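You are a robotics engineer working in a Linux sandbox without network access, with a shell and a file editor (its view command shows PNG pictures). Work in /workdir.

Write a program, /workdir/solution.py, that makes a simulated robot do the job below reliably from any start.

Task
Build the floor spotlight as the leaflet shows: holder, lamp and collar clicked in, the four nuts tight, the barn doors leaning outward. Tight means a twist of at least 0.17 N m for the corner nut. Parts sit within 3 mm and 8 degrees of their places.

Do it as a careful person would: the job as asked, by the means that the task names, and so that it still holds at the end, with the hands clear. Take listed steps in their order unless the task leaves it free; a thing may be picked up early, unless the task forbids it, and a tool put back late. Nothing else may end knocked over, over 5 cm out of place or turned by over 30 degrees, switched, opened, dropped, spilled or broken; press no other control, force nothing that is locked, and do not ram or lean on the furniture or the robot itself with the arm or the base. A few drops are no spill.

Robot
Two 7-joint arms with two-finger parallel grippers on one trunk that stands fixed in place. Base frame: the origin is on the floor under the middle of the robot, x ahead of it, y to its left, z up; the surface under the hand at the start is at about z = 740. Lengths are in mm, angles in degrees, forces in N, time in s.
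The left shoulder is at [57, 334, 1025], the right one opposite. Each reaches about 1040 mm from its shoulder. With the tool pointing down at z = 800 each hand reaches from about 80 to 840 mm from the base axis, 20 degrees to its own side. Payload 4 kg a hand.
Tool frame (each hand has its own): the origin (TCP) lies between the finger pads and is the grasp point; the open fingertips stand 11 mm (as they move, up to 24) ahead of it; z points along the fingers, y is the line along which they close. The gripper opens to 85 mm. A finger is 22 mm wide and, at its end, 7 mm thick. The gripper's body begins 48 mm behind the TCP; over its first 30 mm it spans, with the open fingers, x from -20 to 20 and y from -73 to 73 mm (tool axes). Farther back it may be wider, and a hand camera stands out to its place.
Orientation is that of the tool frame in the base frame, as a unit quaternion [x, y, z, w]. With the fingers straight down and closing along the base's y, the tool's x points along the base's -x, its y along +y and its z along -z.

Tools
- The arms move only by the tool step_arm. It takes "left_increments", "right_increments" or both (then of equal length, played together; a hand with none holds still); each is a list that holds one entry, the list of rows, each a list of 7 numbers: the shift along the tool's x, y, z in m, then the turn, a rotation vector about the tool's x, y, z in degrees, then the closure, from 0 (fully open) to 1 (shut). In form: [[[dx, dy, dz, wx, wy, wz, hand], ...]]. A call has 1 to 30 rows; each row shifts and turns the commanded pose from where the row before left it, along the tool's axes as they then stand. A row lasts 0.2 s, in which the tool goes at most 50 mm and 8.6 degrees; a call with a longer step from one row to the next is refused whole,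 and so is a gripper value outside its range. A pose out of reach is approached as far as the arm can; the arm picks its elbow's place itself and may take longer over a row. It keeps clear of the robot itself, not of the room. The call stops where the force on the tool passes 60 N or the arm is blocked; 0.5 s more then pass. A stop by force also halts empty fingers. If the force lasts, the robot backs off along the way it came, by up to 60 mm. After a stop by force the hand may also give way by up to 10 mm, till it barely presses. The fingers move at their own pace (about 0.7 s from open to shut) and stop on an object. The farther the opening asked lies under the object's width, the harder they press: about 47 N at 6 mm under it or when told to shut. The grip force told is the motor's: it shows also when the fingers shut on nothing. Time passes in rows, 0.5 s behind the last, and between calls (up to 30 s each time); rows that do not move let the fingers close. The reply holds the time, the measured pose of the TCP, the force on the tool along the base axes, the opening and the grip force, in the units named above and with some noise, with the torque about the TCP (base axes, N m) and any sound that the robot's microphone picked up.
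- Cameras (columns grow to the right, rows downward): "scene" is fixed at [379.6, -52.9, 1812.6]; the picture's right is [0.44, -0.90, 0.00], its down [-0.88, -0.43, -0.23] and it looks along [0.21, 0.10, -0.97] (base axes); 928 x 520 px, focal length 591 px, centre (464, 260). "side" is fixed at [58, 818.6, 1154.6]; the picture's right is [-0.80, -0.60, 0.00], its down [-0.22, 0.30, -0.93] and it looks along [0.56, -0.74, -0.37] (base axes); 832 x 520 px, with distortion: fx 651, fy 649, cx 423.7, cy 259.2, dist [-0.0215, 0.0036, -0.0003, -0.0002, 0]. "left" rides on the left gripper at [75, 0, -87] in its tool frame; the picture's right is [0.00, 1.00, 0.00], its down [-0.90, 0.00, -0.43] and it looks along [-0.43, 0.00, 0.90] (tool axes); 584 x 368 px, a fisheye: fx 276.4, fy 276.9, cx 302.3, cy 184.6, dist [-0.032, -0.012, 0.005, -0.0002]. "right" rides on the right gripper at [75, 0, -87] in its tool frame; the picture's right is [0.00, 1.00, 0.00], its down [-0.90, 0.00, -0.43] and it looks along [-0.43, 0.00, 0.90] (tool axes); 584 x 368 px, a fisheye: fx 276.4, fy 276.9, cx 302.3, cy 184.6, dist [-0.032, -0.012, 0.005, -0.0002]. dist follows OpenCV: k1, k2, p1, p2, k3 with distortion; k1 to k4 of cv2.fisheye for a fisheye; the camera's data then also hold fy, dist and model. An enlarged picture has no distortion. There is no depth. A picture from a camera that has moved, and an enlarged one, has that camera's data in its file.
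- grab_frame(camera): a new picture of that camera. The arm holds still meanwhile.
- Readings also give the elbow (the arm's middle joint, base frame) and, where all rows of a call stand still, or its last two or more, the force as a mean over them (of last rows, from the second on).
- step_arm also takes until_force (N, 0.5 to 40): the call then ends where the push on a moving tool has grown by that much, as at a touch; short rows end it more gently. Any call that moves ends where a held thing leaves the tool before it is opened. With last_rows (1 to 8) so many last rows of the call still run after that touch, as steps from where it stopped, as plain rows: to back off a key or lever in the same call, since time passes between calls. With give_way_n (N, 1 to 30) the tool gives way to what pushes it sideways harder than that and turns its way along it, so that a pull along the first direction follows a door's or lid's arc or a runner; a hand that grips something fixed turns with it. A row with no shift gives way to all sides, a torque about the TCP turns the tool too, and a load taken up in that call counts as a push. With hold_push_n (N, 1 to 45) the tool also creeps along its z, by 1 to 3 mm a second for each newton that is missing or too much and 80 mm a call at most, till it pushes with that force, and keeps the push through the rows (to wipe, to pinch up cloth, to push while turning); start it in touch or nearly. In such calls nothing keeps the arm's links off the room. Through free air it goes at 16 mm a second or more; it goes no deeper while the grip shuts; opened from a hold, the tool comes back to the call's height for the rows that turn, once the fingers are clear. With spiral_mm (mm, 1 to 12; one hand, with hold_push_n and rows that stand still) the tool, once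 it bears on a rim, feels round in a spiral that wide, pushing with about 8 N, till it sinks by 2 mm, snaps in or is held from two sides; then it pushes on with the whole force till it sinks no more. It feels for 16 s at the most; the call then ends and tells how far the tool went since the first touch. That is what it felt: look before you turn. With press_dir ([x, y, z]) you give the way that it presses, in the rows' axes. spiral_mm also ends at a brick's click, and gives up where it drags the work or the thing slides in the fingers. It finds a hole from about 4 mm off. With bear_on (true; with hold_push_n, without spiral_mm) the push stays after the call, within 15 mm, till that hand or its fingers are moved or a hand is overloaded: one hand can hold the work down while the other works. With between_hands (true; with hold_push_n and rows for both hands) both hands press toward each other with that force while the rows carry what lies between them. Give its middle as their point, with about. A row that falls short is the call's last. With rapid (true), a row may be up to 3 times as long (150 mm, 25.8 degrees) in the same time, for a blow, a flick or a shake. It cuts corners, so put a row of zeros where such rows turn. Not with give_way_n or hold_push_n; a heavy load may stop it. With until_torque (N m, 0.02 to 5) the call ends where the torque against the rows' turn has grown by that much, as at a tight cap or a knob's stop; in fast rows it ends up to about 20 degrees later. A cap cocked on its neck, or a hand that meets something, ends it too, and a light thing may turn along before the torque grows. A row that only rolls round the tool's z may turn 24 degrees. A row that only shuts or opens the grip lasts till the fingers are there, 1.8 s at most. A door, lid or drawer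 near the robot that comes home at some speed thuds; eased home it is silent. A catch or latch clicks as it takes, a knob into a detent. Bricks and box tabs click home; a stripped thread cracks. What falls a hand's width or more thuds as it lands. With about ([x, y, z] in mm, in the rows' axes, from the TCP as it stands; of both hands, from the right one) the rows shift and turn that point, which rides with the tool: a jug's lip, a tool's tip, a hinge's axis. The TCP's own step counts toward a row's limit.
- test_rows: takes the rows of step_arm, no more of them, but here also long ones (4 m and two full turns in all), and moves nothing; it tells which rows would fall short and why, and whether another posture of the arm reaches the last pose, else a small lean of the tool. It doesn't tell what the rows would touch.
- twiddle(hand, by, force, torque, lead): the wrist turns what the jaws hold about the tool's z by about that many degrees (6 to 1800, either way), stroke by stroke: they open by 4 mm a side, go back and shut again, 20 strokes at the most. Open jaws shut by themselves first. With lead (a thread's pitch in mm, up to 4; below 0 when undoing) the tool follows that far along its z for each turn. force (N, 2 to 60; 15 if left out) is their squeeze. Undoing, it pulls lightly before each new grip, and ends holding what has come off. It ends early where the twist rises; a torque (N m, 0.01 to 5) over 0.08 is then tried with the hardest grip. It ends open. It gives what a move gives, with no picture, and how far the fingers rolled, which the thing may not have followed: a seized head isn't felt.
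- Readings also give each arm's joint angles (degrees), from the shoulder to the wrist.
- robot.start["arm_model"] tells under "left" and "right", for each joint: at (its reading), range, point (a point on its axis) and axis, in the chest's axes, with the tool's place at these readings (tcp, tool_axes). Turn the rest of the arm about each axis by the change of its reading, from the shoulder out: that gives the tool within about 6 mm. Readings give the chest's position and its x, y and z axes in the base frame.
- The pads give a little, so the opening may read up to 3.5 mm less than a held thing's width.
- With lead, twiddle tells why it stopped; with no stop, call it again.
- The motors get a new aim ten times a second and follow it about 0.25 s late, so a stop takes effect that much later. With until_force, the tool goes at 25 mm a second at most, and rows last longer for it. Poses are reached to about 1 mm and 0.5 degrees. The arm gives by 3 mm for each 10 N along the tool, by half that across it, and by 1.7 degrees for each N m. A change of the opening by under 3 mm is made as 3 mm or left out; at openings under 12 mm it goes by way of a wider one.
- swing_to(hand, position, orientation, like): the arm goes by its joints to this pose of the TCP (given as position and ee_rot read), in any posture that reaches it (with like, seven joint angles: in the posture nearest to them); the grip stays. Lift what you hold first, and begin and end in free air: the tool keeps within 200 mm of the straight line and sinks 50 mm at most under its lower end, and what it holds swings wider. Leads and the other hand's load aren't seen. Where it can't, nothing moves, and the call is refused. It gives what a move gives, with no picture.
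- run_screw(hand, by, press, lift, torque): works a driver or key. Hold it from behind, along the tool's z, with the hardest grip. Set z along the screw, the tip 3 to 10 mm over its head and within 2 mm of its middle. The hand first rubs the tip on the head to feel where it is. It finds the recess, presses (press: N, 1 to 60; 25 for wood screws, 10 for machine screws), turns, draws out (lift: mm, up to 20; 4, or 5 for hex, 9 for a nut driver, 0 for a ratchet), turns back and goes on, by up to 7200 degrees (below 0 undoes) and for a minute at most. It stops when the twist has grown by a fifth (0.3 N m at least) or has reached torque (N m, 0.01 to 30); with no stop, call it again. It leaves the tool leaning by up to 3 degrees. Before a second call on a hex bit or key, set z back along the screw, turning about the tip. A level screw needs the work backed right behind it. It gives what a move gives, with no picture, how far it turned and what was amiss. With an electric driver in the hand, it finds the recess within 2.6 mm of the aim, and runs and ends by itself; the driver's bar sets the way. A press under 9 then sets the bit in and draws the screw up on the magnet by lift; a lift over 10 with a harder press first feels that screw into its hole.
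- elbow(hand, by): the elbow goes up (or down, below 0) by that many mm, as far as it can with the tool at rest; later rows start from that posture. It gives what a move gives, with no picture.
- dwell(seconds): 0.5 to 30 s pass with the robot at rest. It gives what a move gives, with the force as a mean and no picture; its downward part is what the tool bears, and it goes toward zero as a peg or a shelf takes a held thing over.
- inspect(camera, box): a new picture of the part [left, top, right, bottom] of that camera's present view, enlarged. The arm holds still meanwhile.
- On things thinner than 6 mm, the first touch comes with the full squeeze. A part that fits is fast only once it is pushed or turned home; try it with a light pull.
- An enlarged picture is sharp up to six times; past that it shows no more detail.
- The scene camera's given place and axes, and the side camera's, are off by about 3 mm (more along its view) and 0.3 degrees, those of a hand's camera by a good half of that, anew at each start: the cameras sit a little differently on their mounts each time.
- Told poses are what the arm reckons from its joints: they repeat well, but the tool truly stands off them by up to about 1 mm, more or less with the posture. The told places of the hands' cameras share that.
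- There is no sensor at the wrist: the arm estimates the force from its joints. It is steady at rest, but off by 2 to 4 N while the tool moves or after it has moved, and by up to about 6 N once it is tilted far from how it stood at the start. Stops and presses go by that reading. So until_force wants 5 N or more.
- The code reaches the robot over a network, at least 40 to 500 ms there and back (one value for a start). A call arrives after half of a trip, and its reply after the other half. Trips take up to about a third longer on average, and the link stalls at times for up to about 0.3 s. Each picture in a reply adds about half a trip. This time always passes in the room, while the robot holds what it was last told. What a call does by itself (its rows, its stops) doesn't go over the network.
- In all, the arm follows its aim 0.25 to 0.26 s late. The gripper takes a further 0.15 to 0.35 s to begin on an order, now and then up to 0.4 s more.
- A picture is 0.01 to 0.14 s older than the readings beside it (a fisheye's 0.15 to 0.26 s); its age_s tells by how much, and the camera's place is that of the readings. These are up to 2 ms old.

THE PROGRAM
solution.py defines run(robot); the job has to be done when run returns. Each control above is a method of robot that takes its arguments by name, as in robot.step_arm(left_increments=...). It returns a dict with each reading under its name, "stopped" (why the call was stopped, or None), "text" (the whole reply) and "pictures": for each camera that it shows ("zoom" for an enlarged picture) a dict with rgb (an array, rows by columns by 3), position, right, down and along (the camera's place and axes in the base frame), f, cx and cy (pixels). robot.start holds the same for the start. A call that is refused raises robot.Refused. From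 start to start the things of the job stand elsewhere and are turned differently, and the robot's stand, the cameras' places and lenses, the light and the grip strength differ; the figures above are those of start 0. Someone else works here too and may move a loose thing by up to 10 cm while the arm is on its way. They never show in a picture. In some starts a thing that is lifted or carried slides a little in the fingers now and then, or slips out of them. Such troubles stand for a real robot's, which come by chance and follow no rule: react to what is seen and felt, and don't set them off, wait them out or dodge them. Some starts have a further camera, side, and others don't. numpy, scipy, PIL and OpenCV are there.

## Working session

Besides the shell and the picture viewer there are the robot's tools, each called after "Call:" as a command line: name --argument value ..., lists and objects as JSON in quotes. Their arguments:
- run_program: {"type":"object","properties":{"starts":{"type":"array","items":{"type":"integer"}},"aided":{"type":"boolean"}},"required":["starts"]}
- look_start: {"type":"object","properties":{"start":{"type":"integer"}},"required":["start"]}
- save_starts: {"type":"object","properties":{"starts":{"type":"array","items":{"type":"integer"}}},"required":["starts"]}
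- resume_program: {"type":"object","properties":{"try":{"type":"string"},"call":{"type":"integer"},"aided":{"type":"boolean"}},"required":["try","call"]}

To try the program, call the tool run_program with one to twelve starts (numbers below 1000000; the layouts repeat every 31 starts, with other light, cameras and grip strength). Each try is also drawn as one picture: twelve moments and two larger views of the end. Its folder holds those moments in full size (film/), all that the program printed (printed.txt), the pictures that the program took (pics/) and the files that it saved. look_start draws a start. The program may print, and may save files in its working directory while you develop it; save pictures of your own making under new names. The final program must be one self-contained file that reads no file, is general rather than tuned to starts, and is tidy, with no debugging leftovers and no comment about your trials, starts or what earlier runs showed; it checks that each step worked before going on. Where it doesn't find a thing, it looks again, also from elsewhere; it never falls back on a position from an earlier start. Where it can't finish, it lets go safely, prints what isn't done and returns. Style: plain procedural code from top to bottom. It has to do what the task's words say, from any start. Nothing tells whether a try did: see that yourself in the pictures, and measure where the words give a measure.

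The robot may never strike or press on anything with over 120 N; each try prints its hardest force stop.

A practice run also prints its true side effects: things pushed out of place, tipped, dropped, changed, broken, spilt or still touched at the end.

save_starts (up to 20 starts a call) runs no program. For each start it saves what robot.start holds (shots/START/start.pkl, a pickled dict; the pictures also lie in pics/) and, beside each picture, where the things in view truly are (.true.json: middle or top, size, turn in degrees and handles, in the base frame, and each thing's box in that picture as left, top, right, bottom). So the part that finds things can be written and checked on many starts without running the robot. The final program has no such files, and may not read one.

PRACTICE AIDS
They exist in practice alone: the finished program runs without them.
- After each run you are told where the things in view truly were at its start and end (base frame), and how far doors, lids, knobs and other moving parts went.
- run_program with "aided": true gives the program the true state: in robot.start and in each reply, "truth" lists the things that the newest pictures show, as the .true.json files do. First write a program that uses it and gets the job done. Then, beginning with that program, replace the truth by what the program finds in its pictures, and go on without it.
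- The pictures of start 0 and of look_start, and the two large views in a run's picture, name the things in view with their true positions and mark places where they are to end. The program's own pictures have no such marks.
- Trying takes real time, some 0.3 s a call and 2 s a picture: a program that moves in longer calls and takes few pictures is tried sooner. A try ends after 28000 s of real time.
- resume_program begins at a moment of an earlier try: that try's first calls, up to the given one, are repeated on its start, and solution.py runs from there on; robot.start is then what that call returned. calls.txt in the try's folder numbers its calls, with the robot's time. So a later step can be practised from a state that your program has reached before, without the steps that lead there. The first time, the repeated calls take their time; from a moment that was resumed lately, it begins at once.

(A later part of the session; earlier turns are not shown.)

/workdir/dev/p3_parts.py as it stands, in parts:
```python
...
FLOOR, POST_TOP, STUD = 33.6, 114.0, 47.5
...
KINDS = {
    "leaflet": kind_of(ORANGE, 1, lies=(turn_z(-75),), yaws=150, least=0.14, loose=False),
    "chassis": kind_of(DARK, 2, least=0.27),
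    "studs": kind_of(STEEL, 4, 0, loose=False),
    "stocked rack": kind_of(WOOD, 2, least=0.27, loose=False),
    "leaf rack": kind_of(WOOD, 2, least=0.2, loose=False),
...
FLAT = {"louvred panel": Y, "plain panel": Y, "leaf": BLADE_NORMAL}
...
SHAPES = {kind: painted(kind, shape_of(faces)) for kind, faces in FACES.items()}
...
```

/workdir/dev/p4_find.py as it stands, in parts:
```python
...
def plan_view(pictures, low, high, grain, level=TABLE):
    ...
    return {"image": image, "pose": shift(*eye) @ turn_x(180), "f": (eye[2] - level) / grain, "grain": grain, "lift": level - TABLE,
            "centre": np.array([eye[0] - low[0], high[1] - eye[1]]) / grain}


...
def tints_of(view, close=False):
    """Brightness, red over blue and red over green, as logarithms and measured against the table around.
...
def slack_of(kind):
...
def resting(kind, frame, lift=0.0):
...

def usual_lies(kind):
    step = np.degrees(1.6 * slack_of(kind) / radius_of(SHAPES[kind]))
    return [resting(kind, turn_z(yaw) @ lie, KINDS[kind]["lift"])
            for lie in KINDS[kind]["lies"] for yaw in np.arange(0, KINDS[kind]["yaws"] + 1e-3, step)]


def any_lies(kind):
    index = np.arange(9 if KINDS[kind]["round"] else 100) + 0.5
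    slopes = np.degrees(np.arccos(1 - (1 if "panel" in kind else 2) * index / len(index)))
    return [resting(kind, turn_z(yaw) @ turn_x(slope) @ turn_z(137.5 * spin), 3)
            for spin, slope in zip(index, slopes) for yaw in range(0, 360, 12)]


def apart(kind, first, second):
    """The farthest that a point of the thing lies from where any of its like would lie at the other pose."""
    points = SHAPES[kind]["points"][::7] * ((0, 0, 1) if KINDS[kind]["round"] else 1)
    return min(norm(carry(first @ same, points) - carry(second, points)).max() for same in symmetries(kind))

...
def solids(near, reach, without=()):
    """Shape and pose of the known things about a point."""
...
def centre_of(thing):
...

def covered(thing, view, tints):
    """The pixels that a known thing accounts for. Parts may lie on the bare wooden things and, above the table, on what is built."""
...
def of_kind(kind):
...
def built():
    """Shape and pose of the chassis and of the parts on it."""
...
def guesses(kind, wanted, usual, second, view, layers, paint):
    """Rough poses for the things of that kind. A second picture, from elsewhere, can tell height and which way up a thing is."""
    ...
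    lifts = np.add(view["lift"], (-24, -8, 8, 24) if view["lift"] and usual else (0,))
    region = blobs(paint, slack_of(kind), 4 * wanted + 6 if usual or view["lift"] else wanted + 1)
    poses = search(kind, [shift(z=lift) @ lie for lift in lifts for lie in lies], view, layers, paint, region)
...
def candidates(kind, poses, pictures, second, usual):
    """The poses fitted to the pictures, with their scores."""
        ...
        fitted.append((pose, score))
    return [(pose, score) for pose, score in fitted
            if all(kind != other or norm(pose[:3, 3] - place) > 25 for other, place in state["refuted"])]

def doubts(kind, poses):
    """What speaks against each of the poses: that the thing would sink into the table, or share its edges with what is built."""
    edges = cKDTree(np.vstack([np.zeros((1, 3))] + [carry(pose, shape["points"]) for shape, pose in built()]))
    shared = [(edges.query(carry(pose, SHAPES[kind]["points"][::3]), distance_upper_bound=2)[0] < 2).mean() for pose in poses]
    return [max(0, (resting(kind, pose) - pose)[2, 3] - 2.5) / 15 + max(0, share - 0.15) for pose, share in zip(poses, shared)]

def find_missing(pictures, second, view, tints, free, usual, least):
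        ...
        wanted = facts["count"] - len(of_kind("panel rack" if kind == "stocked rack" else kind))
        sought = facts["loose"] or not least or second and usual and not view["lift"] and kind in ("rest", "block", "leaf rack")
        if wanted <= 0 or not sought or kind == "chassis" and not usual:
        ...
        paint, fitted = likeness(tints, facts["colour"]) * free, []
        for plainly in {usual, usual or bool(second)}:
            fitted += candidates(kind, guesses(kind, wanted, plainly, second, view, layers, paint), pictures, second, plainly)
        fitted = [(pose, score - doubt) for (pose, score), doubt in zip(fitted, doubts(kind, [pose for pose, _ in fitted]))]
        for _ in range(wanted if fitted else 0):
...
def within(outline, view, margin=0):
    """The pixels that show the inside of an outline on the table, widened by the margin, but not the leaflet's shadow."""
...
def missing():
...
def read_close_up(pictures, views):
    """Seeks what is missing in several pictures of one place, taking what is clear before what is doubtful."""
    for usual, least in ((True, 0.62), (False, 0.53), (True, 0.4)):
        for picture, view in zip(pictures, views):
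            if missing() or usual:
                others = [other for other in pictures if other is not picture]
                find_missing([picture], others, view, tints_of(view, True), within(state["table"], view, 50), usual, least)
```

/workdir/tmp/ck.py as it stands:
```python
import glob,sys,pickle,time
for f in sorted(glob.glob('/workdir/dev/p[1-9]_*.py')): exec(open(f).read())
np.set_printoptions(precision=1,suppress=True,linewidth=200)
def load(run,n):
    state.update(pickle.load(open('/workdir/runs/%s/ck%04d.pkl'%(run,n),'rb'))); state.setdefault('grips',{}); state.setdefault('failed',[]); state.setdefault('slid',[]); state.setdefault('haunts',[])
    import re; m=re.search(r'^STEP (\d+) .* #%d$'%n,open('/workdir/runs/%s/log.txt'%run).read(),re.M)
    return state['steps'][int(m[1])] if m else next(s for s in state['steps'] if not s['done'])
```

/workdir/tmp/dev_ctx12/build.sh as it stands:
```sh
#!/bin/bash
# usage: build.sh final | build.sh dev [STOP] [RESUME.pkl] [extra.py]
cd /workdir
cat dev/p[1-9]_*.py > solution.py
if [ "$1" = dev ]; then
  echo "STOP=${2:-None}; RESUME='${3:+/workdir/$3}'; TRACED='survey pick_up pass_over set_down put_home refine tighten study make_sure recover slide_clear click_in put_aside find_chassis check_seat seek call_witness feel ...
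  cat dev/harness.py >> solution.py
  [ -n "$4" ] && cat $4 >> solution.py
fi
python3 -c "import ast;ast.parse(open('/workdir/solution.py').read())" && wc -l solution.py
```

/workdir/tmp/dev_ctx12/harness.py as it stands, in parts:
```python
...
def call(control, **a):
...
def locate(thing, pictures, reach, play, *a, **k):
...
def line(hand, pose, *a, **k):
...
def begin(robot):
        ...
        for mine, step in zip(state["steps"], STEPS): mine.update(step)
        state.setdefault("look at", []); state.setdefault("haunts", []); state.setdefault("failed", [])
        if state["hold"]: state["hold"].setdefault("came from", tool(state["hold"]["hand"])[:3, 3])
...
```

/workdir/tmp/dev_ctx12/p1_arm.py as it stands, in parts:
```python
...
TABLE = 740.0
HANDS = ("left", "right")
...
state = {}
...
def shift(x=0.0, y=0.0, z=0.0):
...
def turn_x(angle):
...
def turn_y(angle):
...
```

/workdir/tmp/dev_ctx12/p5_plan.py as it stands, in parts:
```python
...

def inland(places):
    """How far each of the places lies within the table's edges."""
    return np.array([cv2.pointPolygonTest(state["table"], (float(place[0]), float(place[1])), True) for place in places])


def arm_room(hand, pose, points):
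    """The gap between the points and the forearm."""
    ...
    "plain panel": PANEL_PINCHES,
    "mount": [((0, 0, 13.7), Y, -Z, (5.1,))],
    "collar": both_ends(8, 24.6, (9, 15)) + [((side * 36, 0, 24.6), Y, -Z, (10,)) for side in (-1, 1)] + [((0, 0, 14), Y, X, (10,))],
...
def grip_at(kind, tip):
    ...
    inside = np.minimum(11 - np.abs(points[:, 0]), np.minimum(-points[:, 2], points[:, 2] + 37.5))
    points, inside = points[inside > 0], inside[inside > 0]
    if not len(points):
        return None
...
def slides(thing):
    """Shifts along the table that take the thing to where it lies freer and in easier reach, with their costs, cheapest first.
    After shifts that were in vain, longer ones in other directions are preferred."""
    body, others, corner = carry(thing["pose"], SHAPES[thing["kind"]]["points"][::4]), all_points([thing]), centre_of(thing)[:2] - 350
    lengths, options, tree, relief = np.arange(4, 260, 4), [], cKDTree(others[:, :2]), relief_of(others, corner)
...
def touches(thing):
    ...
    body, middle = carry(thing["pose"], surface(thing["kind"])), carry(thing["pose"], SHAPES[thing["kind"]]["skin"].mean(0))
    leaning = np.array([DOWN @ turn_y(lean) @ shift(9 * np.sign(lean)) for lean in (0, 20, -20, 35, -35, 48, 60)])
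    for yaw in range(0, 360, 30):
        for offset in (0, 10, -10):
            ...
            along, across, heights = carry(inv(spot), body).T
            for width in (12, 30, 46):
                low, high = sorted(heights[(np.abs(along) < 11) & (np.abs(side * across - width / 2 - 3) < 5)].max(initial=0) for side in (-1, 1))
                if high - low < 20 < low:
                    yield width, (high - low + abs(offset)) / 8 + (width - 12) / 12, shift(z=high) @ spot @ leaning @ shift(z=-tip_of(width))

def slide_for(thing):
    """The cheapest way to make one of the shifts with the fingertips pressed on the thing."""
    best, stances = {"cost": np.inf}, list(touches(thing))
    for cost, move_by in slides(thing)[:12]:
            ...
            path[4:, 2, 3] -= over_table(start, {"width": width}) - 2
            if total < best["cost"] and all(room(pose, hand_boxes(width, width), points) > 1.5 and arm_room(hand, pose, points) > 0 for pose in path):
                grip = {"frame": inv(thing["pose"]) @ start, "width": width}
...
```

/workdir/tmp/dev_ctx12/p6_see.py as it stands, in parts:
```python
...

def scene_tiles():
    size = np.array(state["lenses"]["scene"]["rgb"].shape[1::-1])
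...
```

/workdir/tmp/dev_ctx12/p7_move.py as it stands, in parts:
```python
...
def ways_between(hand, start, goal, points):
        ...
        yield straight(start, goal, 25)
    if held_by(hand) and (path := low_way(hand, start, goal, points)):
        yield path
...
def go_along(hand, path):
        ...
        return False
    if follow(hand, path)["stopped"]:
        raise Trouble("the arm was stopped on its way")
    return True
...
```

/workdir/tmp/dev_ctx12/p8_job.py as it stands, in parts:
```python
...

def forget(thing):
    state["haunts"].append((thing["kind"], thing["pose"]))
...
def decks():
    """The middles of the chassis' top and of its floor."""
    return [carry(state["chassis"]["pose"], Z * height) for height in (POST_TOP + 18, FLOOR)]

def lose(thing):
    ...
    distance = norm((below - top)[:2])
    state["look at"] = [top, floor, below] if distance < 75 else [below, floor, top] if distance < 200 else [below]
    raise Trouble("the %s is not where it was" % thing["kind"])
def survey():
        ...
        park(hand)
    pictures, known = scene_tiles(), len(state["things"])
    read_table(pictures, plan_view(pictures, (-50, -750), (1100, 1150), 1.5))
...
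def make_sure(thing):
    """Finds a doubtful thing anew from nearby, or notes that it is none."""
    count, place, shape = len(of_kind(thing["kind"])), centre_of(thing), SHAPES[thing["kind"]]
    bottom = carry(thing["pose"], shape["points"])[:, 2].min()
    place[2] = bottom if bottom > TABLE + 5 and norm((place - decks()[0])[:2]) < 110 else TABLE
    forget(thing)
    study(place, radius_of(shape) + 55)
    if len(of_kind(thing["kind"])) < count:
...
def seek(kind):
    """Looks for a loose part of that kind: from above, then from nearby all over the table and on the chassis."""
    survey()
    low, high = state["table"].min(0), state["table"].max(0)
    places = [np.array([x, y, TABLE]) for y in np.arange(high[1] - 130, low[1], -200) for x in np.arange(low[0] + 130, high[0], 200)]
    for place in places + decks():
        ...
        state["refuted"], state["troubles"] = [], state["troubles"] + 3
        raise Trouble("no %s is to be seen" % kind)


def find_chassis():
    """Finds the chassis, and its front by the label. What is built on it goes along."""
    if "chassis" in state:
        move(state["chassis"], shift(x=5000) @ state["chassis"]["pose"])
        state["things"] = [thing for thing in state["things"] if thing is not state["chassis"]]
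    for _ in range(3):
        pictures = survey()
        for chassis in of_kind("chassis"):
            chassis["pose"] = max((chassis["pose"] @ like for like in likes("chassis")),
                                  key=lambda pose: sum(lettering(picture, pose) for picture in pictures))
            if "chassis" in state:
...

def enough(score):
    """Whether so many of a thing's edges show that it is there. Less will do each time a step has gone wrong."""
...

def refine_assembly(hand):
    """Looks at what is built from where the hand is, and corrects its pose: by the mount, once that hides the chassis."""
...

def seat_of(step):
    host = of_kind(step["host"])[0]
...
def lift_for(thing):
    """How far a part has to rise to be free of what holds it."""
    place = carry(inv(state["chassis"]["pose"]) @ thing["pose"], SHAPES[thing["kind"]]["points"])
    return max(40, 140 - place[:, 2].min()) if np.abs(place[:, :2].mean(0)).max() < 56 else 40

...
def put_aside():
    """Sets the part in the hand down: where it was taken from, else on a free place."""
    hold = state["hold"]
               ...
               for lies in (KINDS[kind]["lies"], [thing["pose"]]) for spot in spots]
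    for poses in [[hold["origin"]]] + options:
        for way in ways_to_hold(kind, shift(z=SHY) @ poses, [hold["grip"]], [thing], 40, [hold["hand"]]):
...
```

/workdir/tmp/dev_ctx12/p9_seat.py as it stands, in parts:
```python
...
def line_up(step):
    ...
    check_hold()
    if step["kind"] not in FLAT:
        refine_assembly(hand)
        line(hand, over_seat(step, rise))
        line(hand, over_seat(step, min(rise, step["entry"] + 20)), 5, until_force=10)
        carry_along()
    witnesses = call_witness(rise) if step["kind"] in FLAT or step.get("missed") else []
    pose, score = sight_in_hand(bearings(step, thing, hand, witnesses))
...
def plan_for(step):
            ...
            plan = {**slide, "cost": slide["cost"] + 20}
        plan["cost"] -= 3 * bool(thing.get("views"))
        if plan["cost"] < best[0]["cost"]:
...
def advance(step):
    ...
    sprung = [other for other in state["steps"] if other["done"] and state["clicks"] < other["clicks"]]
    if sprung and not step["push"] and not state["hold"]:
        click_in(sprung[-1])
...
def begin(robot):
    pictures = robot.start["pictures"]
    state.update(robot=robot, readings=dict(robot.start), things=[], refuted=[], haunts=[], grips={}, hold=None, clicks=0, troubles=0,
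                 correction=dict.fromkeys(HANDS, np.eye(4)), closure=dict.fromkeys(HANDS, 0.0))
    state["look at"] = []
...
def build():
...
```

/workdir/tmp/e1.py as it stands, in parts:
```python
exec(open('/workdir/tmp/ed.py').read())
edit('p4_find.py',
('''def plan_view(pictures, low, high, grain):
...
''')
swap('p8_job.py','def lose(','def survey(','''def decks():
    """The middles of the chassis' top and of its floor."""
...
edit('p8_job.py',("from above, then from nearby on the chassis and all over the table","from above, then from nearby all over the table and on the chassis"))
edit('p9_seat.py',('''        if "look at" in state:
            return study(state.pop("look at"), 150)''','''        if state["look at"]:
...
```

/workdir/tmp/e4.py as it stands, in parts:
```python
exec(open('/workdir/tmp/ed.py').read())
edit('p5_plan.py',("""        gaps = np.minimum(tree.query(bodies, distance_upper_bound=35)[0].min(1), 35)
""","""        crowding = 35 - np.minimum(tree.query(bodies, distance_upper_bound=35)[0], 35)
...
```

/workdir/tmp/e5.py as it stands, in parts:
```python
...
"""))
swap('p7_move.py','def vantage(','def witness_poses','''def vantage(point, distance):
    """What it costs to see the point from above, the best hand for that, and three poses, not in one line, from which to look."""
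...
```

View /workdir/tmp/m.png

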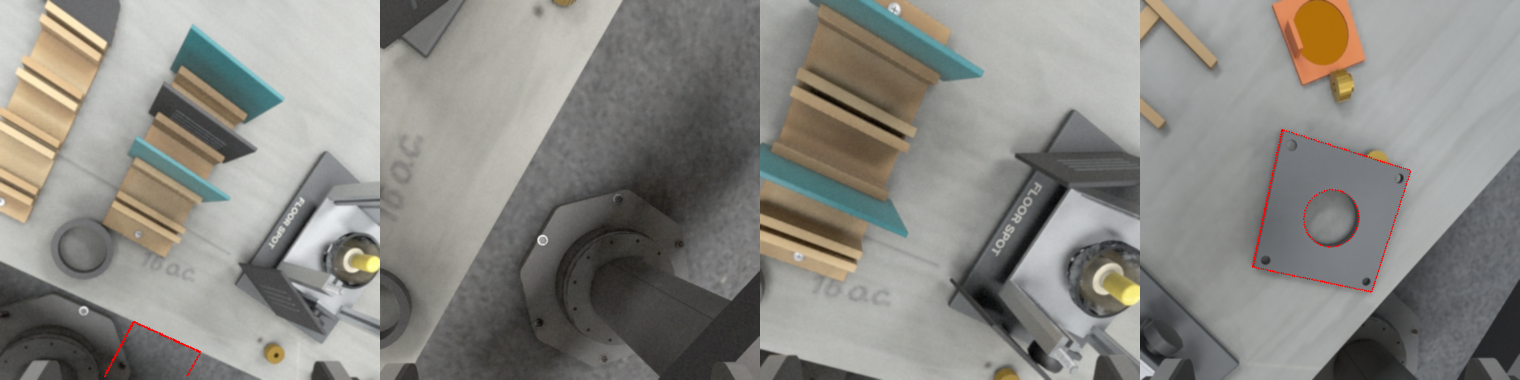

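```bash
cd /workdir && export OMP_NUM_THREADS=1 OPENBLAS_NUM_THREADS=1; grep -n '"mount":' -A2 dev/p3_parts.py | head -4; grep -n "^PANEL\|^STUD\|^FLOOR\|^POST" dev/p3_parts.py; python3 - <<'E'
exec(open('/workdir/tmp/ed.py').read())
swap('p4_find.py','def usual_lies','def apart','''def usual_lies(kind):
    step = np.degrees(1.6 * slack_of(kind) / radius_of(SHAPES[kind]))
    return [resting(kind, turn_z(yaw) @ lie, KINDS[kind]["lift"])
            for lie in KINDS[kind]["lies"] for yaw in np.arange(0, KINDS[kind]["yaws"] + 1e-3, step)]


def any_lies(kind):
    """How the thing may lie after a fall: a panel on one of its edges, other things any way up."""
    if "panel" in kind:
        return [resting(kind, turn_z(yaw) @ turn_x(slope) @ turn_y(edge), 2)
                for edge in (0, 90) for slope in range(4, 90, 8) for yaw in range(0, 360, 8)]
    slopes = range(15, 181, 15) if KINDS[kind]["round"] else np.degrees(np.arccos(np.linspace(0.99, -0.99, 100)))
    return [resting(kind, turn_z(yaw) @ turn_x(slope) @ turn_z(137.5 * (spin + 0.5)), 3)
            for spin, slope in enumerate(slopes) for yaw in range(0, 360, 12)]


''')
edit('p4_find.py',
('''    """What speaks against each of the poses: that the thing would sink into the table, or share its edges with what is built."""''',
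 '''    """What speaks against each of the poses: that the thing would sink into the table, lie beside it, or share its edges with what is built."""'''),
('''    return [max(0, (resting(kind, pose) - pose)[2, 3] - 2.5) / 15 + max(0, share - 0.15) for pose, share in zip(poses, shared)]''',
 '''    sunk = [(resting(kind, pose) - pose)[2, 3] for pose in poses]
    beside = -inland([carry(pose, middle_of(SHAPES[kind])) for pose in poses])
    return np.maximum(np.c_[sunk, beside, shared] - (2.5, 10, 0.15), 0) @ (1 / 15, 1 / 100, 1)'''),
('4 * wanted + 6 if usual or view["lift"] else wanted + 1)','4 * wanted + 6 if usual or view["lift"] else wanted + 1 + len(second))'),
('''def covered(thing''','''def inland(places):
    """How far each of the places lies within the table's edges."""
    return np.array([cv2.pointPolygonTest(state["table"], (float(place[0]), float(place[1])), True) for place in places])


def covered(thing'''))
swap('p5_plan.py','def inland','def arm_room','''def aboard(thing):
    """Whether the thing is within or above the chassis' cage."""
    return np.abs(carry(inv(state["chassis"]["pose"]), centre_of(thing))[:2]).max() < 56


''')
edit('p5_plan.py',
('''    "mount": [((0, 0, 13.7), Y, -Z, (5.1,))],''','''    "mount": [((0, 0, 13.7), Y, -Z, (5.1,)), ((0, 38, 0), Y, Z, (7, 11))],'''),
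('''    points, inside = points[inside > 0], inside[inside > 0]
''','''    inside[points[:, 1] ** 2 > (40 if kind == "mount" else 99) ** 2] = 0
    points, inside = points[inside > 0], inside[inside > 0]
'''.replace('points[:, 1] ** 2 > (40 if kind == "mount" else 99) ** 2','np.abs(points[:, 1]) > (40 if kind == "mount" else np.inf)')),
('''    After shifts that were in vain, longer ones in other directions are preferred."""
''','''    After shifts that were in vain, longer ones in other directions are preferred. In the cage, the way leads toward the middle."""
    if aboard(thing) and centre_of(thing)[2] < TABLE + FLOOR + 35:
        inward = (state["chassis"]["pose"][:3, 3] - centre_of(thing)) * (1, 1, 0)
        return [(2 * len(state["slid"]) + 40 / (norm(inward) * part + 1), inward * part) for part in (0.55, 0.35)]
'''))
edit('p7_move.py',
('''    if held_by(hand) and (path := low_way(hand, start, goal, points)):''','''    far, low = norm((goal - start)[:2, 3]) > 50, min(start[2, 3], goal[2, 3]) < TABLE + 215
    if held_by(hand) and far and low and (path := low_way(hand, start, goal, points)):'''),
('''    if follow(hand, path)["stopped"]:
        raise Trouble("the arm was stopped on its way")''','''    if reason := follow(hand, path)["stopped"]:
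        state["astray"] = "left the tool" not in reason
        raise Trouble("the arm was stopped on its way" if state["astray"] else "the part has slipped out")'''))
swap('p6_see.py','def scene_tiles',None,'''def scene_part(corner):
    """An enlarged picture of a third of the scene camera's view each way, from that corner (0 to 1) on."""
    size, corner = np.array(state["lenses"]["scene"]["rgb"].shape[1::-1]), np.clip(corner, 0, 0.66)
    part = np.r_[corner * size, np.minimum(corner + 0.34, 1) * size]
    return as_picture(call("inspect", camera="scene", box=part.tolist())["pictures"]["zoom"])
''')
edit('p8_job.py',
('''    pictures, known = scene_tiles(), len(state["things"])''','''    pictures, known = [scene_part((x, y)) for y in (0, 0.33, 0.66) for x in (0, 0.33, 0.66)], len(state["things"])'''),
('''    return [carry(state["chassis"]["pose"], Z * height) for height in (POST_TOP + 18, FLOOR)]''',
 '''    return [carry(chassis["pose"], Z * height) for chassis in of_kind("chassis") for height in (POST_TOP + 18, FLOOR)]'''),
('''    """Looks for a loose part of that kind: from above, then from nearby all over the table and on the chassis."""
    survey()
''','''    """Looks for a loose part of that kind: from above, then from nearby all over the table and on the chassis.
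    Returns the pictures from above."""
    pictures = survey()
'''),
('''        raise Trouble("no %s is to be seen" % kind)
''','''        raise Trouble("no %s is to be seen" % kind)
    return pictures
'''),
('''    place = carry(inv(state["chassis"]["pose"]) @ thing["pose"], SHAPES[thing["kind"]]["points"])
    return max(40, 140 - place[:, 2].min()) if np.abs(place[:, :2].mean(0)).max() < 56 else 40''',
 '''    return max(40, TABLE + 140 - bottom_of(thing)) if aboard(thing) else 40'''),
('''    count, place, shape = len(of_kind(thing["kind"])), centre_of(thing), SHAPES[thing["kind"]]
    bottom = carry(thing["pose"], shape["points"])[:, 2].min()
''','''    count, place, bottom = len(of_kind(thing["kind"])), centre_of(thing), bottom_of(thing)
'''),
('study(place, radius_of(shape) + 55)','study(place, radius_of(SHAPES[thing["kind"]]) + 55)'),
('''def forget(thing):''','''def bottom_of(thing):
    return carry(thing["pose"], SHAPES[thing["kind"]]["points"])[:, 2].min()


def forget(thing):'''),
('''    """Sets the part in the hand down: where it was taken from, else on a free place."""''','''    """Sets the part in the hand down: where on the table it was taken from, else on a free place."""'''),
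('''    for poses in [[hold["origin"]]] + options:''','''    for poses in options if aboard({**thing, "pose": hold["origin"]}) else [[hold["origin"]]] + options:'''))
swap('p8_job.py','def find_chassis','def enough','''def find_chassis():
    """Finds the chassis, and its front by the label."""
    pictures = seek("chassis")
    chassis = state["chassis"] = of_kind("chassis")[0]
    pose = max(chassis["pose"] @ likes("chassis"), key=lambda pose: sum(lettering(picture, pose) for picture in pictures))
    chassis.update(pose=pose, seat=np.eye(4))
    state["things"].append({"kind": "studs", "pose": pose, "seat": np.eye(4)})


''')
swap('p8_job.py','def refine_assembly','def seat_of','''def assembly_in(picture, farthest=30):
    """Tells whether the picture shows what is built, and corrects its pose: by the mount, once that hides the chassis."""
    play = 2, 2, 0.7, 0.15, 0.15, 2
    for marker in [mount for mount in of_kind("mount") if "seat" in mount] + [state["chassis"]]:
        pose, score = locate(marker, [picture], 14, play, swivel=3)
        for reach in range(30, farthest + 1, 40):
            if score < 0.5:
                farther, better = locate(marker, [picture], reach, play, swivel=min(0.6 * reach, 44))
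                pose, score = (farther, better) if better > score + 0.08 else (pose, score)
        if enough(score):
            state["chassis"].pop("survey", None)
            move(state["chassis"], pose @ inv(marker["pose"]) @ state["chassis"]["pose"])
            return True
    return False


def sees_assembly(hand):
    return assembly_in(look(hand, carry(state["chassis"]["pose"], Z * 90), 105))


def refine_assembly(hand):
    if not sees_assembly(hand):
        state["astray"] = True
        raise Trouble("the chassis is not where it was")


def regain_assembly():
    """Takes the hands up and away, and looks from above where the chassis now stands."""
    for hand in HANDS:
        line(hand, aloft(hand, state["aim"][hand]), 15)
        park(hand)
    scene, state["astray"] = as_picture(state["lenses"]["scene"]), False
    if not assembly_in(scene_part(project(scene, decks()[1]) / scene["image"].shape[1::-1] - 0.17), 110):
        raise Trouble("the chassis is not to be seen from above")


''')
edit('p9_seat.py',
('''    if step["kind"] not in FLAT:
        refine_assembly(hand)
''','''    seen = step["kind"] not in FLAT and sees_assembly(hand)
    if seen:
'''),
('''if step["kind"] in FLAT or step.get("missed") else []''','''if step.get("missed") or not seen else []'''),
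('''        plan["cost"] -= 3 * bool(thing.get("views"))''','''        plan["cost"] -= 3 * bool(thing.get("views")) + 30 * aboard(thing)'''),
('''    if sprung and not step["push"] and not state["hold"]:''','''    if state["astray"]:
        regain_assembly()
    elif sprung and not step["push"] and not state["hold"]:'''),
('''clicks=0, troubles=0,
                 correction''','''clicks=0, troubles=0,
                 astray=False, correction'''))
s=open('/workdir/dev/harness.py').read().replace('state.setdefault("look at", []);','state.setdefault("look at", []); state.setdefault("astray", False);'); open('/workdir/dev/harness.py','w').write(s)
s=open('/workdir/dev/build.sh').read().replace('find_chassis','find_chassis regain_assembly'); open('/workdir/dev/build.sh','w').write(s)
E
grep -n "stopped" runs/038_start244/calls.txt | grep "left the" | cut -c1-300 | head -2
ONE=1 K=1 python3 tmp/st2.py 042/255:1050 042/255:1115 042/255:314 042/273:500 042/252:139 2>&1 | cut -c1-150 | grep -v "True 0.62\|rest 0\|lens 0"
```

```text
59:    "mount": box(-56, 56, -56, 56, 0, 7.8) + box(-28.8, 28.8, -28.8, 28.8, 7.8, 13.7) + ring_at(24.1, 13.7, 32) + ring_at(24.1, 0, 32)
60-    + round_about(moved(shift(STUD, STUD), ring_at(3.9, 7.8, 12))),
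61-    "collar": collar_faces(),
--
5:FLOOR, POST_TOP, STUD = 33.6, 114.0, 47.5
50:STUDS = round_about(moved(shift(STUD, STUD), lathe([(2.95, POST_TOP), (2.95, 130.5), (1.85, 132)], 12)))
51:PANEL = box(-42.3, 42.3, -1.5, 1.5, 0, 79)
042/255:1050 ['reflector', 'louvred panel']
    False 0.53 reflector 0.29/0.32@405,24,770 t103
    False 0.53 louvred panel 0.32/0.32@404,61,779 t0
    False 0.53 reflector 0.27/0.28@391,57,765 t90
    False 0.53 louvred panel 0.28/0.28@399,52,778 t10
    False 0.53 reflector 0.14/0.20@437,164,770 t128
    False 0.53 louvred panel 0.37/0.39@420,43,787 t86
    True 0.4 reflector 0.16/0.24@437,164,754 t0
    True 0.4 louvred panel 0.22/0.26@376,11,740 t90
    True 0.4 reflector 0.13/0.25@430,162,755 t0
    True 0.4 louvred panel 0.17/0.20@369,43,740 t90
    True 0.4 reflector 0.12/0.28@430,171,754 t0
    True 0.4 louvred panel 0.20/0.23@372,30,740 t90
  -> [] 25s
042/255:1115 ['reflector', 'louvred panel']
    False 0.53 reflector 0.20/0.26@590,58,765 t68
    False 0.53 louvred panel 0.18/0.31@559,73,740 t88
    False 0.53 reflector 0.21/0.32@498,15,778 t86
    False 0.53 louvred panel 0.52/0.67@643,26,788 t4
    False 0.53 reflector 0.14/0.26@444,165,754 t0
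    False 0.53 louvred panel 0.55/0.71@517,1,791 t90
    True 0.4 reflector 0.07/0.09@565,99,754 t0
    True 0.4 louvred panel 0.18/0.31@559,73,740 t88
    True 0.4 reflector 0.05/0.17@700,234,754 t0
    True 0.4 louvred panel 0.11/0.29@424,149,742 t89
    True 0.4 reflector 0.14/0.26@444,165,754 t0
    True 0.4 louvred panel 0.09/0.52@539,158,741 t90
  -> [('louvred panel', array([517.8,   1.3, 791.6]), 90)] 25s
042/255:314 ['reflector']
    False 0.53 reflector 0.53/0.71@592,-30,788 t0
  -> [('reflector', array([592.7, -30.9, 788.6]), 1)] 10s
042/273:500 ['filter', 'lens', 'reflector']
    False 0.53 reflector 0.46/0.64@585,-56,789 t178
    False 0.53 reflector 0.41/0.64@585,-56,789 t178
    False 0.53 filter 0.04/0.12@532,-203,778 t100
    False 0.53 reflector 0.47/0.65@585,-56,789 t178
    True 0.4 reflector 0.38/0.40@599,-5,758 t179
    True 0.4 reflector 0.21/0.21@513,-7,753 t0
    True 0.4 reflector 0.24/0.26@551,-17,753 t0
  -> [] 45s
042/252:139 ['holder']
    False 0.53 holder 0.44/0.70@496,277,786 t0
    False 0.53 holder 0.50/0.70@496,277,786 t0
    False 0.53 holder 0.43/0.70@496,277,786 t0
    True 0.4 holder 0.44/0.70@496,277,786 t0
  -> [('holder', array([496., 277., 786.]), 0)] 13s
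```

View /workdir/tmp/m.png

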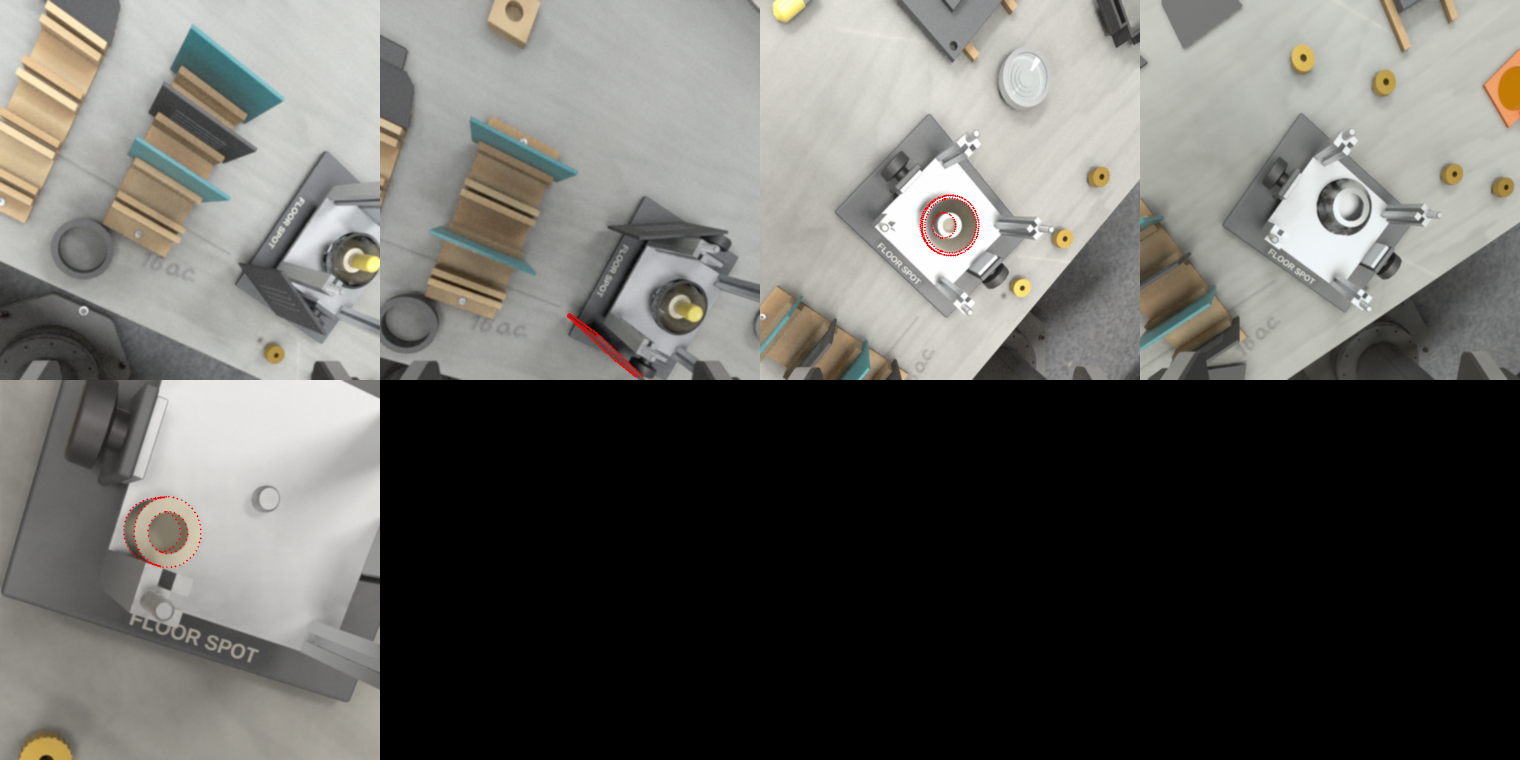

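```bash
cd /workdir && export OMP_NUM_THREADS=1 OPENBLAS_NUM_THREADS=1; python3 - <<'E'
exec(open('/workdir/tmp/ed.py').read())
edit('p5_plan.py',
(''', ((0, 38, 0), Y, Z, (7, 11))],''','''],'''),
('''    inside[np.abs(points[:, 1]) > (40 if kind == "mount" else np.inf)] = 0
''',''))
edit('p8_job.py',('if distance < 200 else [below]','if distance < 250 else [below]'))
edit('p4_find.py',
('''    return [(pose, score) for pose, score in fitted
            if all(''','''    return [(pose, score) for pose, score in fitted if usual or score > 0.53
            if all('''),
('''second and usual and not view["lift"] and kind in''','''second and not view["lift"] and kind in'''),
('''        for plainly in {usual, usual or bool(second)}:
            fitted += candidates(kind, guesses(kind, wanted, plainly, second, view, layers, paint), pictures, second, plainly)
''','''        for plainly in {usual or not facts["loose"], usual or bool(second)}:
            key = kind, plainly, len(state["things"])
            if key not in view["fits"]:
                view["fits"][key] = candidates(kind, guesses(kind, wanted, plainly, second, view, layers, paint), pictures, second, plainly)
            fitted += view["fits"][key]
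'''),
('''            "centre": np.array([eye[0] - low[0], high[1] - eye[1]]) / grain}''','''            "centre": np.array([eye[0] - low[0], high[1] - eye[1]]) / grain, "fits": {}}'''),
('''    for usual, least in ((True, 0.62), (False, 0.53), (True, 0.4)):
        for picture, view in zip(pictures, views):
            if missing() or usual:
                others = [other for other in pictures if other is not picture]
                find_missing([picture], others, view, tints_of(view, True), within(state["table"], view, 50), usual, least)''',
'''    for usual, least in ((True, 0.62), (False, 0.53), (False, 0.4)):
        for picture, view in zip(pictures, views):
            others = [other for other in pictures if other is not picture]
            find_missing([picture], others, view, tints_of(view, True), within(state["table"], view, 50), usual, least)'''))
E
ONE=1 K=1 python3 tmp/st2.py 042/273:500 2>&1 | cut -c1-150 | tail -1; cat tmp/g9.py; python3 tmp/g9.py 042/258:101; ls runs/042_start258/ck01[01]*; grep -n "> seek\|> survey" runs/038_start24[14]/log.txt runs/037_start20[38]/log.txt runs/036_start149/log.txt | grep survey | grep -v "#[0-9] \|#[0-9][0-9] " | head -12; cat tmp/sv.py
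```

```text
  -> [('reflector', array([585.4, -56.9, 789.6]), 178), ('lens', array([584.9, -58.4, 775.6]), 180)] 40s
exec(open('/workdir/tmp/ck.py').read())
def describe(way):
    t = way["pose"] @ way["grip"]["frame"] if "pose" in way else np.eye(4)
    return "%s L%.0f w%.0f g%.0f gc%.1f" % (way["hand"][0], angle_between(t[:3, 2], -Z), way["grip"]["width"], way.get("gap", 0), way["grip"].get("cost", 0))
for a in sys.argv[1:]:
    r,n=a.split(':'); step=load(r.replace('/','_start'),int(n)); t0=time.time(); plan,thing=plan_for(step)
    print(a,"%.1f" % plan["cost"], *[key + ":" + describe(plan[key]) for key in ("first", "last", "down") if key in plan], "taken w%.0f" % plan["taken"]["width"] if "taken" in plan else plan.get('slide',''), "%.1fs" % (time.time() - t0))
g=grips_of('leaf'); print(len(g),sum(x['width']>36 for x in g),sorted({round(x['width']) for x in g}))
042/258:101 inf  0.9s
1356 780 [3, 4, 9, 11, 30, 31, 32, 51, 55, 56, 57, 58, 59, 60, 61, 62, 63, 64, 65, 66, 67, 68]
runs/042_start258/ck0101.pkl
runs/042_start258/ck0102.pkl
runs/042_start258/ck0115.pkl
runs/042_start258/ck0116.pkl
runs/038_start241/log.txt:921:  > survey #1040 t1624 real2476
runs/038_start241/log.txt:1031:  > survey #1361 t2021 real2821
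runs/038_start241/log.txt:1138:  > survey #1678 t2412 real3173
runs/038_start244/log.txt:571:  > survey #533 t909 real1125
runs/038_start244/log.txt:712:  > survey #939 t1896 real2277
runs/038_start244/log.txt:734:  > survey #984 t1988 real2383
runs/037_start203/log.txt:1222:  > survey #1354 t2106 real2983
runs/037_start203/log.txt:1246:  > survey #1412 t2189 real3095
runs/037_start203/log.txt:1267:  > survey #1464 t2270 real3204
runs/037_start208/log.txt:1546:  > survey #1714 t2762 real3746
runs/037_start208/log.txt:1564:  > survey #1754 t2825 real3818
runs/037_start208/log.txt:1673:  > survey #2064 t3390 real4463
import glob,json,cv2,pickle,numpy as np
def rundir(i): return glob.glob(f'/workdir/runs/01[012]_start{i}')[0]
def load(f):
    d=json.load(open(f[:-4]+'.json')); d['rgb']=cv2.imread(f)[...,::-1].copy(); return d
def survey_data(i):
    r=rundir(i); fs=sorted(glob.glob(r+'/pics/*.png')); k=max(j for j,f in enumerate(fs) if f.endswith('_scene.png'))
    return fs[k],fs[k+1:k+10],fs[k+10:],pickle.load(open(r+'/truth.pkl','rb'))
def pic(run,n):
    calls=[int(l.split()[0]) for l in open(f'/workdir/runs/{run}/calls.txt') if 'inspect' in l]
    fs=sorted(glob.glob(f'/workdir/runs/{run}/pics/*_zoom.png'),key=lambda f:int(f.split('/')[-1].split('_')[0]))
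    return load(fs[calls.index(n)-len(calls)])
```

```bash
cd /workdir && export OMP_NUM_THREADS=1 OPENBLAS_NUM_THREADS=1; python3 - <<'E'
exec(open('/workdir/tmp/ed.py').read())
edit('p4_find.py',
('''or share its edges with what is built."""''','''or share a known thing's edges."""'''),
('''[carry(pose, shape["points"]) for shape, pose in built()]))''','''[carry(pose, shape["points"]) for shape, pose in solids(Z, np.inf)]))'''))
exec(open('/workdir/tmp/ck.py').read())
step=load('042_start258',101); thing=loose('holder')[0]; print(carry(inv(state['chassis']['pose']),centre_of(thing)),slides(thing))
st=list(touches(thing)); print(len(st))
pts=obstacles(centre_of(thing),[thing]); mv=slides(thing)[0][1]
R=sorted([(min(room(shift(*mv*k)@s,hand_boxes(w,w),pts) for k in (0,.5,1)),w,e,round(angle_between(s[:3,2],-Z)),round(heading((inv(state['chassis']['pose'])@s)[:3,0]))) for w,e,ss in st for s in ss],reverse=True); print(R[:8])
E
```

```text
[40.2 21.7 46.7] [(np.float64(1.5308798458594275), array([21.4, 13.2, -0. ])), (np.float64(2.3541830242744415), array([13.6,  8.4, -0. ]))]
36
[(-1.4745235443115234, 12, np.float64(0.00604756869357459), 20, -93), (-1.959585189819336, 12, np.float64(1.256212175093026), 20, 117), (-1.959585189819336, 12, np.float64(1.256212175093026), 20, -63), (-2.61444091796875, 12, np.float64(1.2559626263289658), 20, 87), (-2.61444091796875, 12, np.float64(1.2559626263289658), 20, -93), (-2.79241943359375, 12, np.float64(1.2559626263289658), 0, 87), (-2.79241943359375, 12, np.float64(1.2559626263289658), 0, -93), (-3.3201093673706055, 12, np.float64(0.004502672470650282), 20, 117)]
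```

```bash
cd /workdir && export OMP_NUM_THREADS=1 OPENBLAS_NUM_THREADS=1; python3 - <<'E'
exec(open('/workdir/tmp/ed.py').read())
edit('p5_plan.py',
('''    leaning = np.array([DOWN @ turn_y(lean) @ shift(9 * np.sign(lean)) for lean in (0, 20, -20, 35, -35, 48, 60)])
    for yaw in range(0, 360, 30):''','''    leaning = np.array([DOWN @ turn_y(lean) @ shift(9 * np.sign(lean)) for lean in (0, 20, -20, 35, -35, 48, 60)])
    for yaw in range(0, 360, 10 if aboard(thing) else 30):'''),
('''            for width in (12, 30, 46):''','''            for width in (0, 12, 46) if aboard(thing) else (12, 30, 46):'''),
('''(width - 12) / 12, shift''','''abs(width - 12) / 12, shift'''))
E
python3 tmp/g9.py 042/258:101 | head -1
cat > tmp/t1.py <<'E'
exec(open('/workdir/tmp/ck.py').read()); import os
sys.path.insert(0,'/workdir/tmp'); import sv
for run,n in (('038_start241',1040),('038_start244',533),('037_start203',1354),('037_start208',1714)):
    ck=max(int(f[2:6]) for f in os.listdir('/workdir/runs/'+run) if f.startswith('ck') and int(f[2:6])<=n)
    cs=[int(l.split()[0]) for l in open(f'/workdir/runs/{run}/calls.txt') if 'inspect' in l and int(l.split()[0])>n][:9]
    ps=[as_picture(sv.pic(run,c)) for c in cs]
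    for dx,dy,a in ((0,0,0),(25,20,12),(-80,55,25)):
        load(run,ck); true=state['chassis']['pose'].copy()
        p=min(ps,key=lambda p:np.abs(project(p,decks()[1])/p['image'].shape[1::-1]-.5).max())
        move(state['chassis'],shift(dx,dy)@true@turn_z(a)); t0=time.time()
        print(run,(project(p,true[:3,3])/p['image'].shape[1::-1]).round(1),assembly_in(p,110),(state['chassis']['pose']-true)[:3,3],turn_vector(inv(true)@state['chassis']['pose']),'%.0fs'%(time.time()-t0))
E
python3 tmp/t1.py
```

```text
042/258:101 inf  1.8s
038_start241 [0.5 0.5] True [-3.8  2.9 -0.9] [-0.1  0.1  0.1] 0s
038_start241 [0.5 0.5] True [-3.8  2.9 -0.8] [-0.1  0.  -0. ] 0s
038_start241 [0.5 0.5] True [-3.8  2.9 -0.6] [-0.1 -0.   0.1] 1s
038_start244 [0.5 0.4] True [ 0.9 -0.7  0.2] [-0.2  0.1 -0.1] 0s
038_start244 [0.5 0.4] True [ 0.9 -0.8  0.4] [-0.2  0.1 -0.1] 0s
038_start244 [0.5 0.4] True [-0.3 -0.6 -0.2] [-0.   0.1  1. ] 1s
037_start203 [0.6 0.4] True [-3.5 -0.6 -0.3] [-0.   0.  -0.8] 0s
037_start203 [0.6 0.4] True [-3.7 -0.6 -0.1] [-0.   0.  -0.8] 1s
037_start203 [0.6 0.4] True [-124.8   99.1   -0.1] [ 0.  -0.  -0.1] 0s
037_start208 [0.5 0.6] True [-4.4  4.2 -0.1] [-0.  -0.  -0.1] 0s
037_start208 [0.5 0.6] True [ 3.4  2.4 -0.1] [-0.1  0.1  0.2] 1s
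037_start208 [0.5 0.6] False [-80.  55.   0.] [-0.  0. 25.] 2s
```

```bash
cd /workdir && export OMP_NUM_THREADS=1 OPENBLAS_NUM_THREADS=1; sed -i 's/if better > score + 0.08 else/if better > score + reach \/ 375 else/' dev/p8_job.py; python3 tmp/t1.py | tail -7; python3 - <<'E'
exec(open('/workdir/tmp/ck.py').read())
step=load('042_start258',101); thing=loose('holder')[0]
st=list(touches(thing)); print(len(st))
pts=obstacles(centre_of(thing),[thing]); mv=slides(thing)[0][1]
R=sorted([(round(min(room(shift(*mv*k)@s,hand_boxes(w,w),pts) for k in (0,.5,1)),1),w,round(e,1),round(angle_between(s[:3,2],-Z)),round(heading((inv(state['chassis']['pose'])@s)[:3,0])),[round(min(room(shift(*mv*k)@s,hand_boxes(w,w)[i:i+1],pts) for k in (0,.5,1))) for i in range(7)]) for w,e,ss in st for s in ss],reverse=True); print(*R[:8],sep='\n')
E
sed -n 5,22p dev/p3_parts.py
```

```text
038_start244 [0.5 0.4] False [-80.  55.   0.] [ 0.  0. 25.] 1s
037_start203 [0.6 0.4] True [-3.5 -0.6 -0.3] [-0.   0.  -0.8] 0s
037_start203 [0.6 0.4] True [-3.7 -0.6 -0.1] [-0.   0.  -0.8] 1s
037_start203 [0.6 0.4] True [-51.9  86.1   0. ] [-0. -0.  4.] 1s
037_start208 [0.5 0.6] True [-4.4  4.2 -0.1] [-0.  -0.  -0.1] 0s
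037_start208 [0.5 0.6] True [ 3.4  2.4 -0.1] [-0.1  0.1  0.2] 1s
037_start208 [0.5 0.6] False [-80.  55.   0.] [-0.  0. 25.] 1s
216
(-0.1, 0, np.float64(2.3), 20, -73, [0, 0, 9, 3, 11, 9, 25])
(-0.1, 0, np.float64(2.3), 0, 77, [6, 0, 10, 1, 25, 25, 15])
(-0.1, 0, np.float64(2.3), 0, -103, [6, 0, 10, 1, 25, 25, 15])
(-0.2, 0, np.float64(2.3), 20, -93, [4, 0, 9, 2, 11, 9, 25])
(-0.2, 0, np.float64(2.3), 0, 97, [2, 0, 10, 3, 25, 25, 15])
(-0.2, 0, np.float64(2.3), 0, 87, [4, 0, 11, 4, 25, 25, 15])
(-0.2, 0, np.float64(2.3), 0, -83, [2, 0, 10, 3, 25, 25, 15])
(-0.2, 0, np.float64(2.3), 0, -93, [4, 0, 11, 4, 25, 25, 15])
FLOOR, POST_TOP, STUD = 33.6, 114.0, 47.5
LEAN = 24.2
BLADE, BLADE_NORMAL = turn_x(-LEAN)[:3, 2], turn_x(-LEAN)[:3, 1]
CHORD, CHORD_NORMAL = turn_x(-17.2)[:3, 2], turn_x(-17.2)[:3, 1]
TIGHT = 0.17


def ring_at(radius, height, sides=24):
    """A thin band that stands for the mouth of a hole."""
    return lathe([(radius, height - 0.01), (radius, height + 0.01)], sides)


def chassis_faces():
    post = prism([(38, 38), (43, 38), (43, 43), (47.1, 43), (47.1, 38), (52, 38), (52, 52), (38, 52), (38, 47.1),
                  (43.02, 47.1), (43.02, 43.02), (38, 43.02)], FLOOR, POST_TOP)
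    yoke = box(52.1, 55.9, -13, 13, FLOOR, 66) + box(57, 60.7, -15, 15, 8, 69.7) \
        + moved(shift(z=53.6) @ turn_y(90), lathe([(14.4, 65), (14.4, 77.8)], 16))
    return box(-85, 85, -70, 70, 0, 8) + box(-52, 52, -52, 52, 30, FLOOR) + round_about(post) + STUDS \
```

```bash
cd /workdir && export OMP_NUM_THREADS=1 OPENBLAS_NUM_THREADS=1; python3 - <<'E'
exec(open('/workdir/tmp/ed.py').read())
swap('p8_job.py','def assembly_in','def sees_assembly','''def place_assembly(marker, pose):
    """Moves all that is built so that this part of it has the pose."""
    move(state["chassis"], pose @ inv(marker["pose"]) @ state["chassis"]["pose"])


def assembly_in(picture, reach=30):
    """Tells whether the picture shows what is built, and corrects its pose: by the mount, once that hides the chassis."""
    play = 2, 2, 0.7, 0.15, 0.15, 2
    for marker in [mount for mount in of_kind("mount") if "seat" in mount] + [state["chassis"]]:
        before, (pose, score) = marker["pose"], locate(marker, [picture], 14, play, swivel=3)
        if score < 0.5:
            for farther in likely_poses(SHAPES[marker["kind"]], before, picture, blockers_of(marker), np.eye(3), reach, min(0.6 * reach, 44)):
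                place_assembly(marker, farther)
                farther, better = locate(marker, [picture], 10, play, swivel=reach / 20)
                pose, score = (farther, better) if better > score + 0.08 else (pose, score)
        place_assembly(marker, pose if enough(score) else before)
        if enough(score):
            state["chassis"].pop("survey", None)
            return True
    return False


''')
edit('p5_plan.py',
('''    """The cheapest way to make one of the shifts with the fingertips pressed on the thing."""
    best, stances = {"cost": np.inf}, list(touches(thing))''','''    """The cheapest way to make one of the shifts with the fingertips pressed on the thing. After trouble, less room will do."""
    best, stances, gap = {"cost": np.inf}, list(touches(thing)), max(1.5 - state["troubles"] / 2, -2)'''),
('points) > 1.5 and arm_room','points) > gap and arm_room'))
E
python3 tmp/t1.py; python3 - <<'E'
exec(open('/workdir/tmp/ck.py').read())
step=load('042_start258',101); state['troubles']=4; p,t=plan_for(step); print(p['cost'],p.get('slide'))
t['pose']=shift(*p['slide'])@t['pose']; p,t=plan_for(step); print(p['cost'],p.keys())
E
```

```text
038_start241 [0.5 0.5] True [-3.8  2.9 -0.9] [-0.1  0.1  0.1] 0s
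038_start241 [0.5 0.5] True [-3.8  2.9 -0.8] [-0.1  0.   0. ] 1s
038_start241 [0.5 0.5] True [-3.8  2.9 -0.9] [-0.1  0.   0. ] 1s
038_start244 [0.5 0.4] True [ 0.9 -0.7  0.2] [-0.2  0.1 -0.1] 0s
038_start244 [0.5 0.4] True [ 0.9 -0.8  0.3] [-0.2  0.1 -0.1] 1s
038_start244 [0.5 0.4] True [ 1.  -0.7  0.2] [-0.2  0.1 -0.1] 1s
037_start203 [0.6 0.4] True [-3.5 -0.6 -0.3] [-0.   0.  -0.8] 0s
037_start203 [0.6 0.4] True [-20.1 -58.9  -0. ] [-0.  -0.  -0.2] 1s
037_start203 [0.6 0.4] True [-3.7 -0.6 -0.2] [-0.   0.  -0.8] 1s
037_start208 [0.5 0.6] True [-4.4  4.2 -0.1] [-0.  -0.  -0.1] 0s
037_start208 [0.5 0.6] True [ 21.3 -26.6  -0. ] [-0.1  0.   0.2] 1s
037_start208 [0.5 0.6] True [ 21.6 -24.6   0.1] [-0.2  0.1  0.4] 1s
-8.303703687826982 [21.4 13.2 -0. ]
-27.309603172635875 dict_keys(['cost', 'first', 'last'])
```

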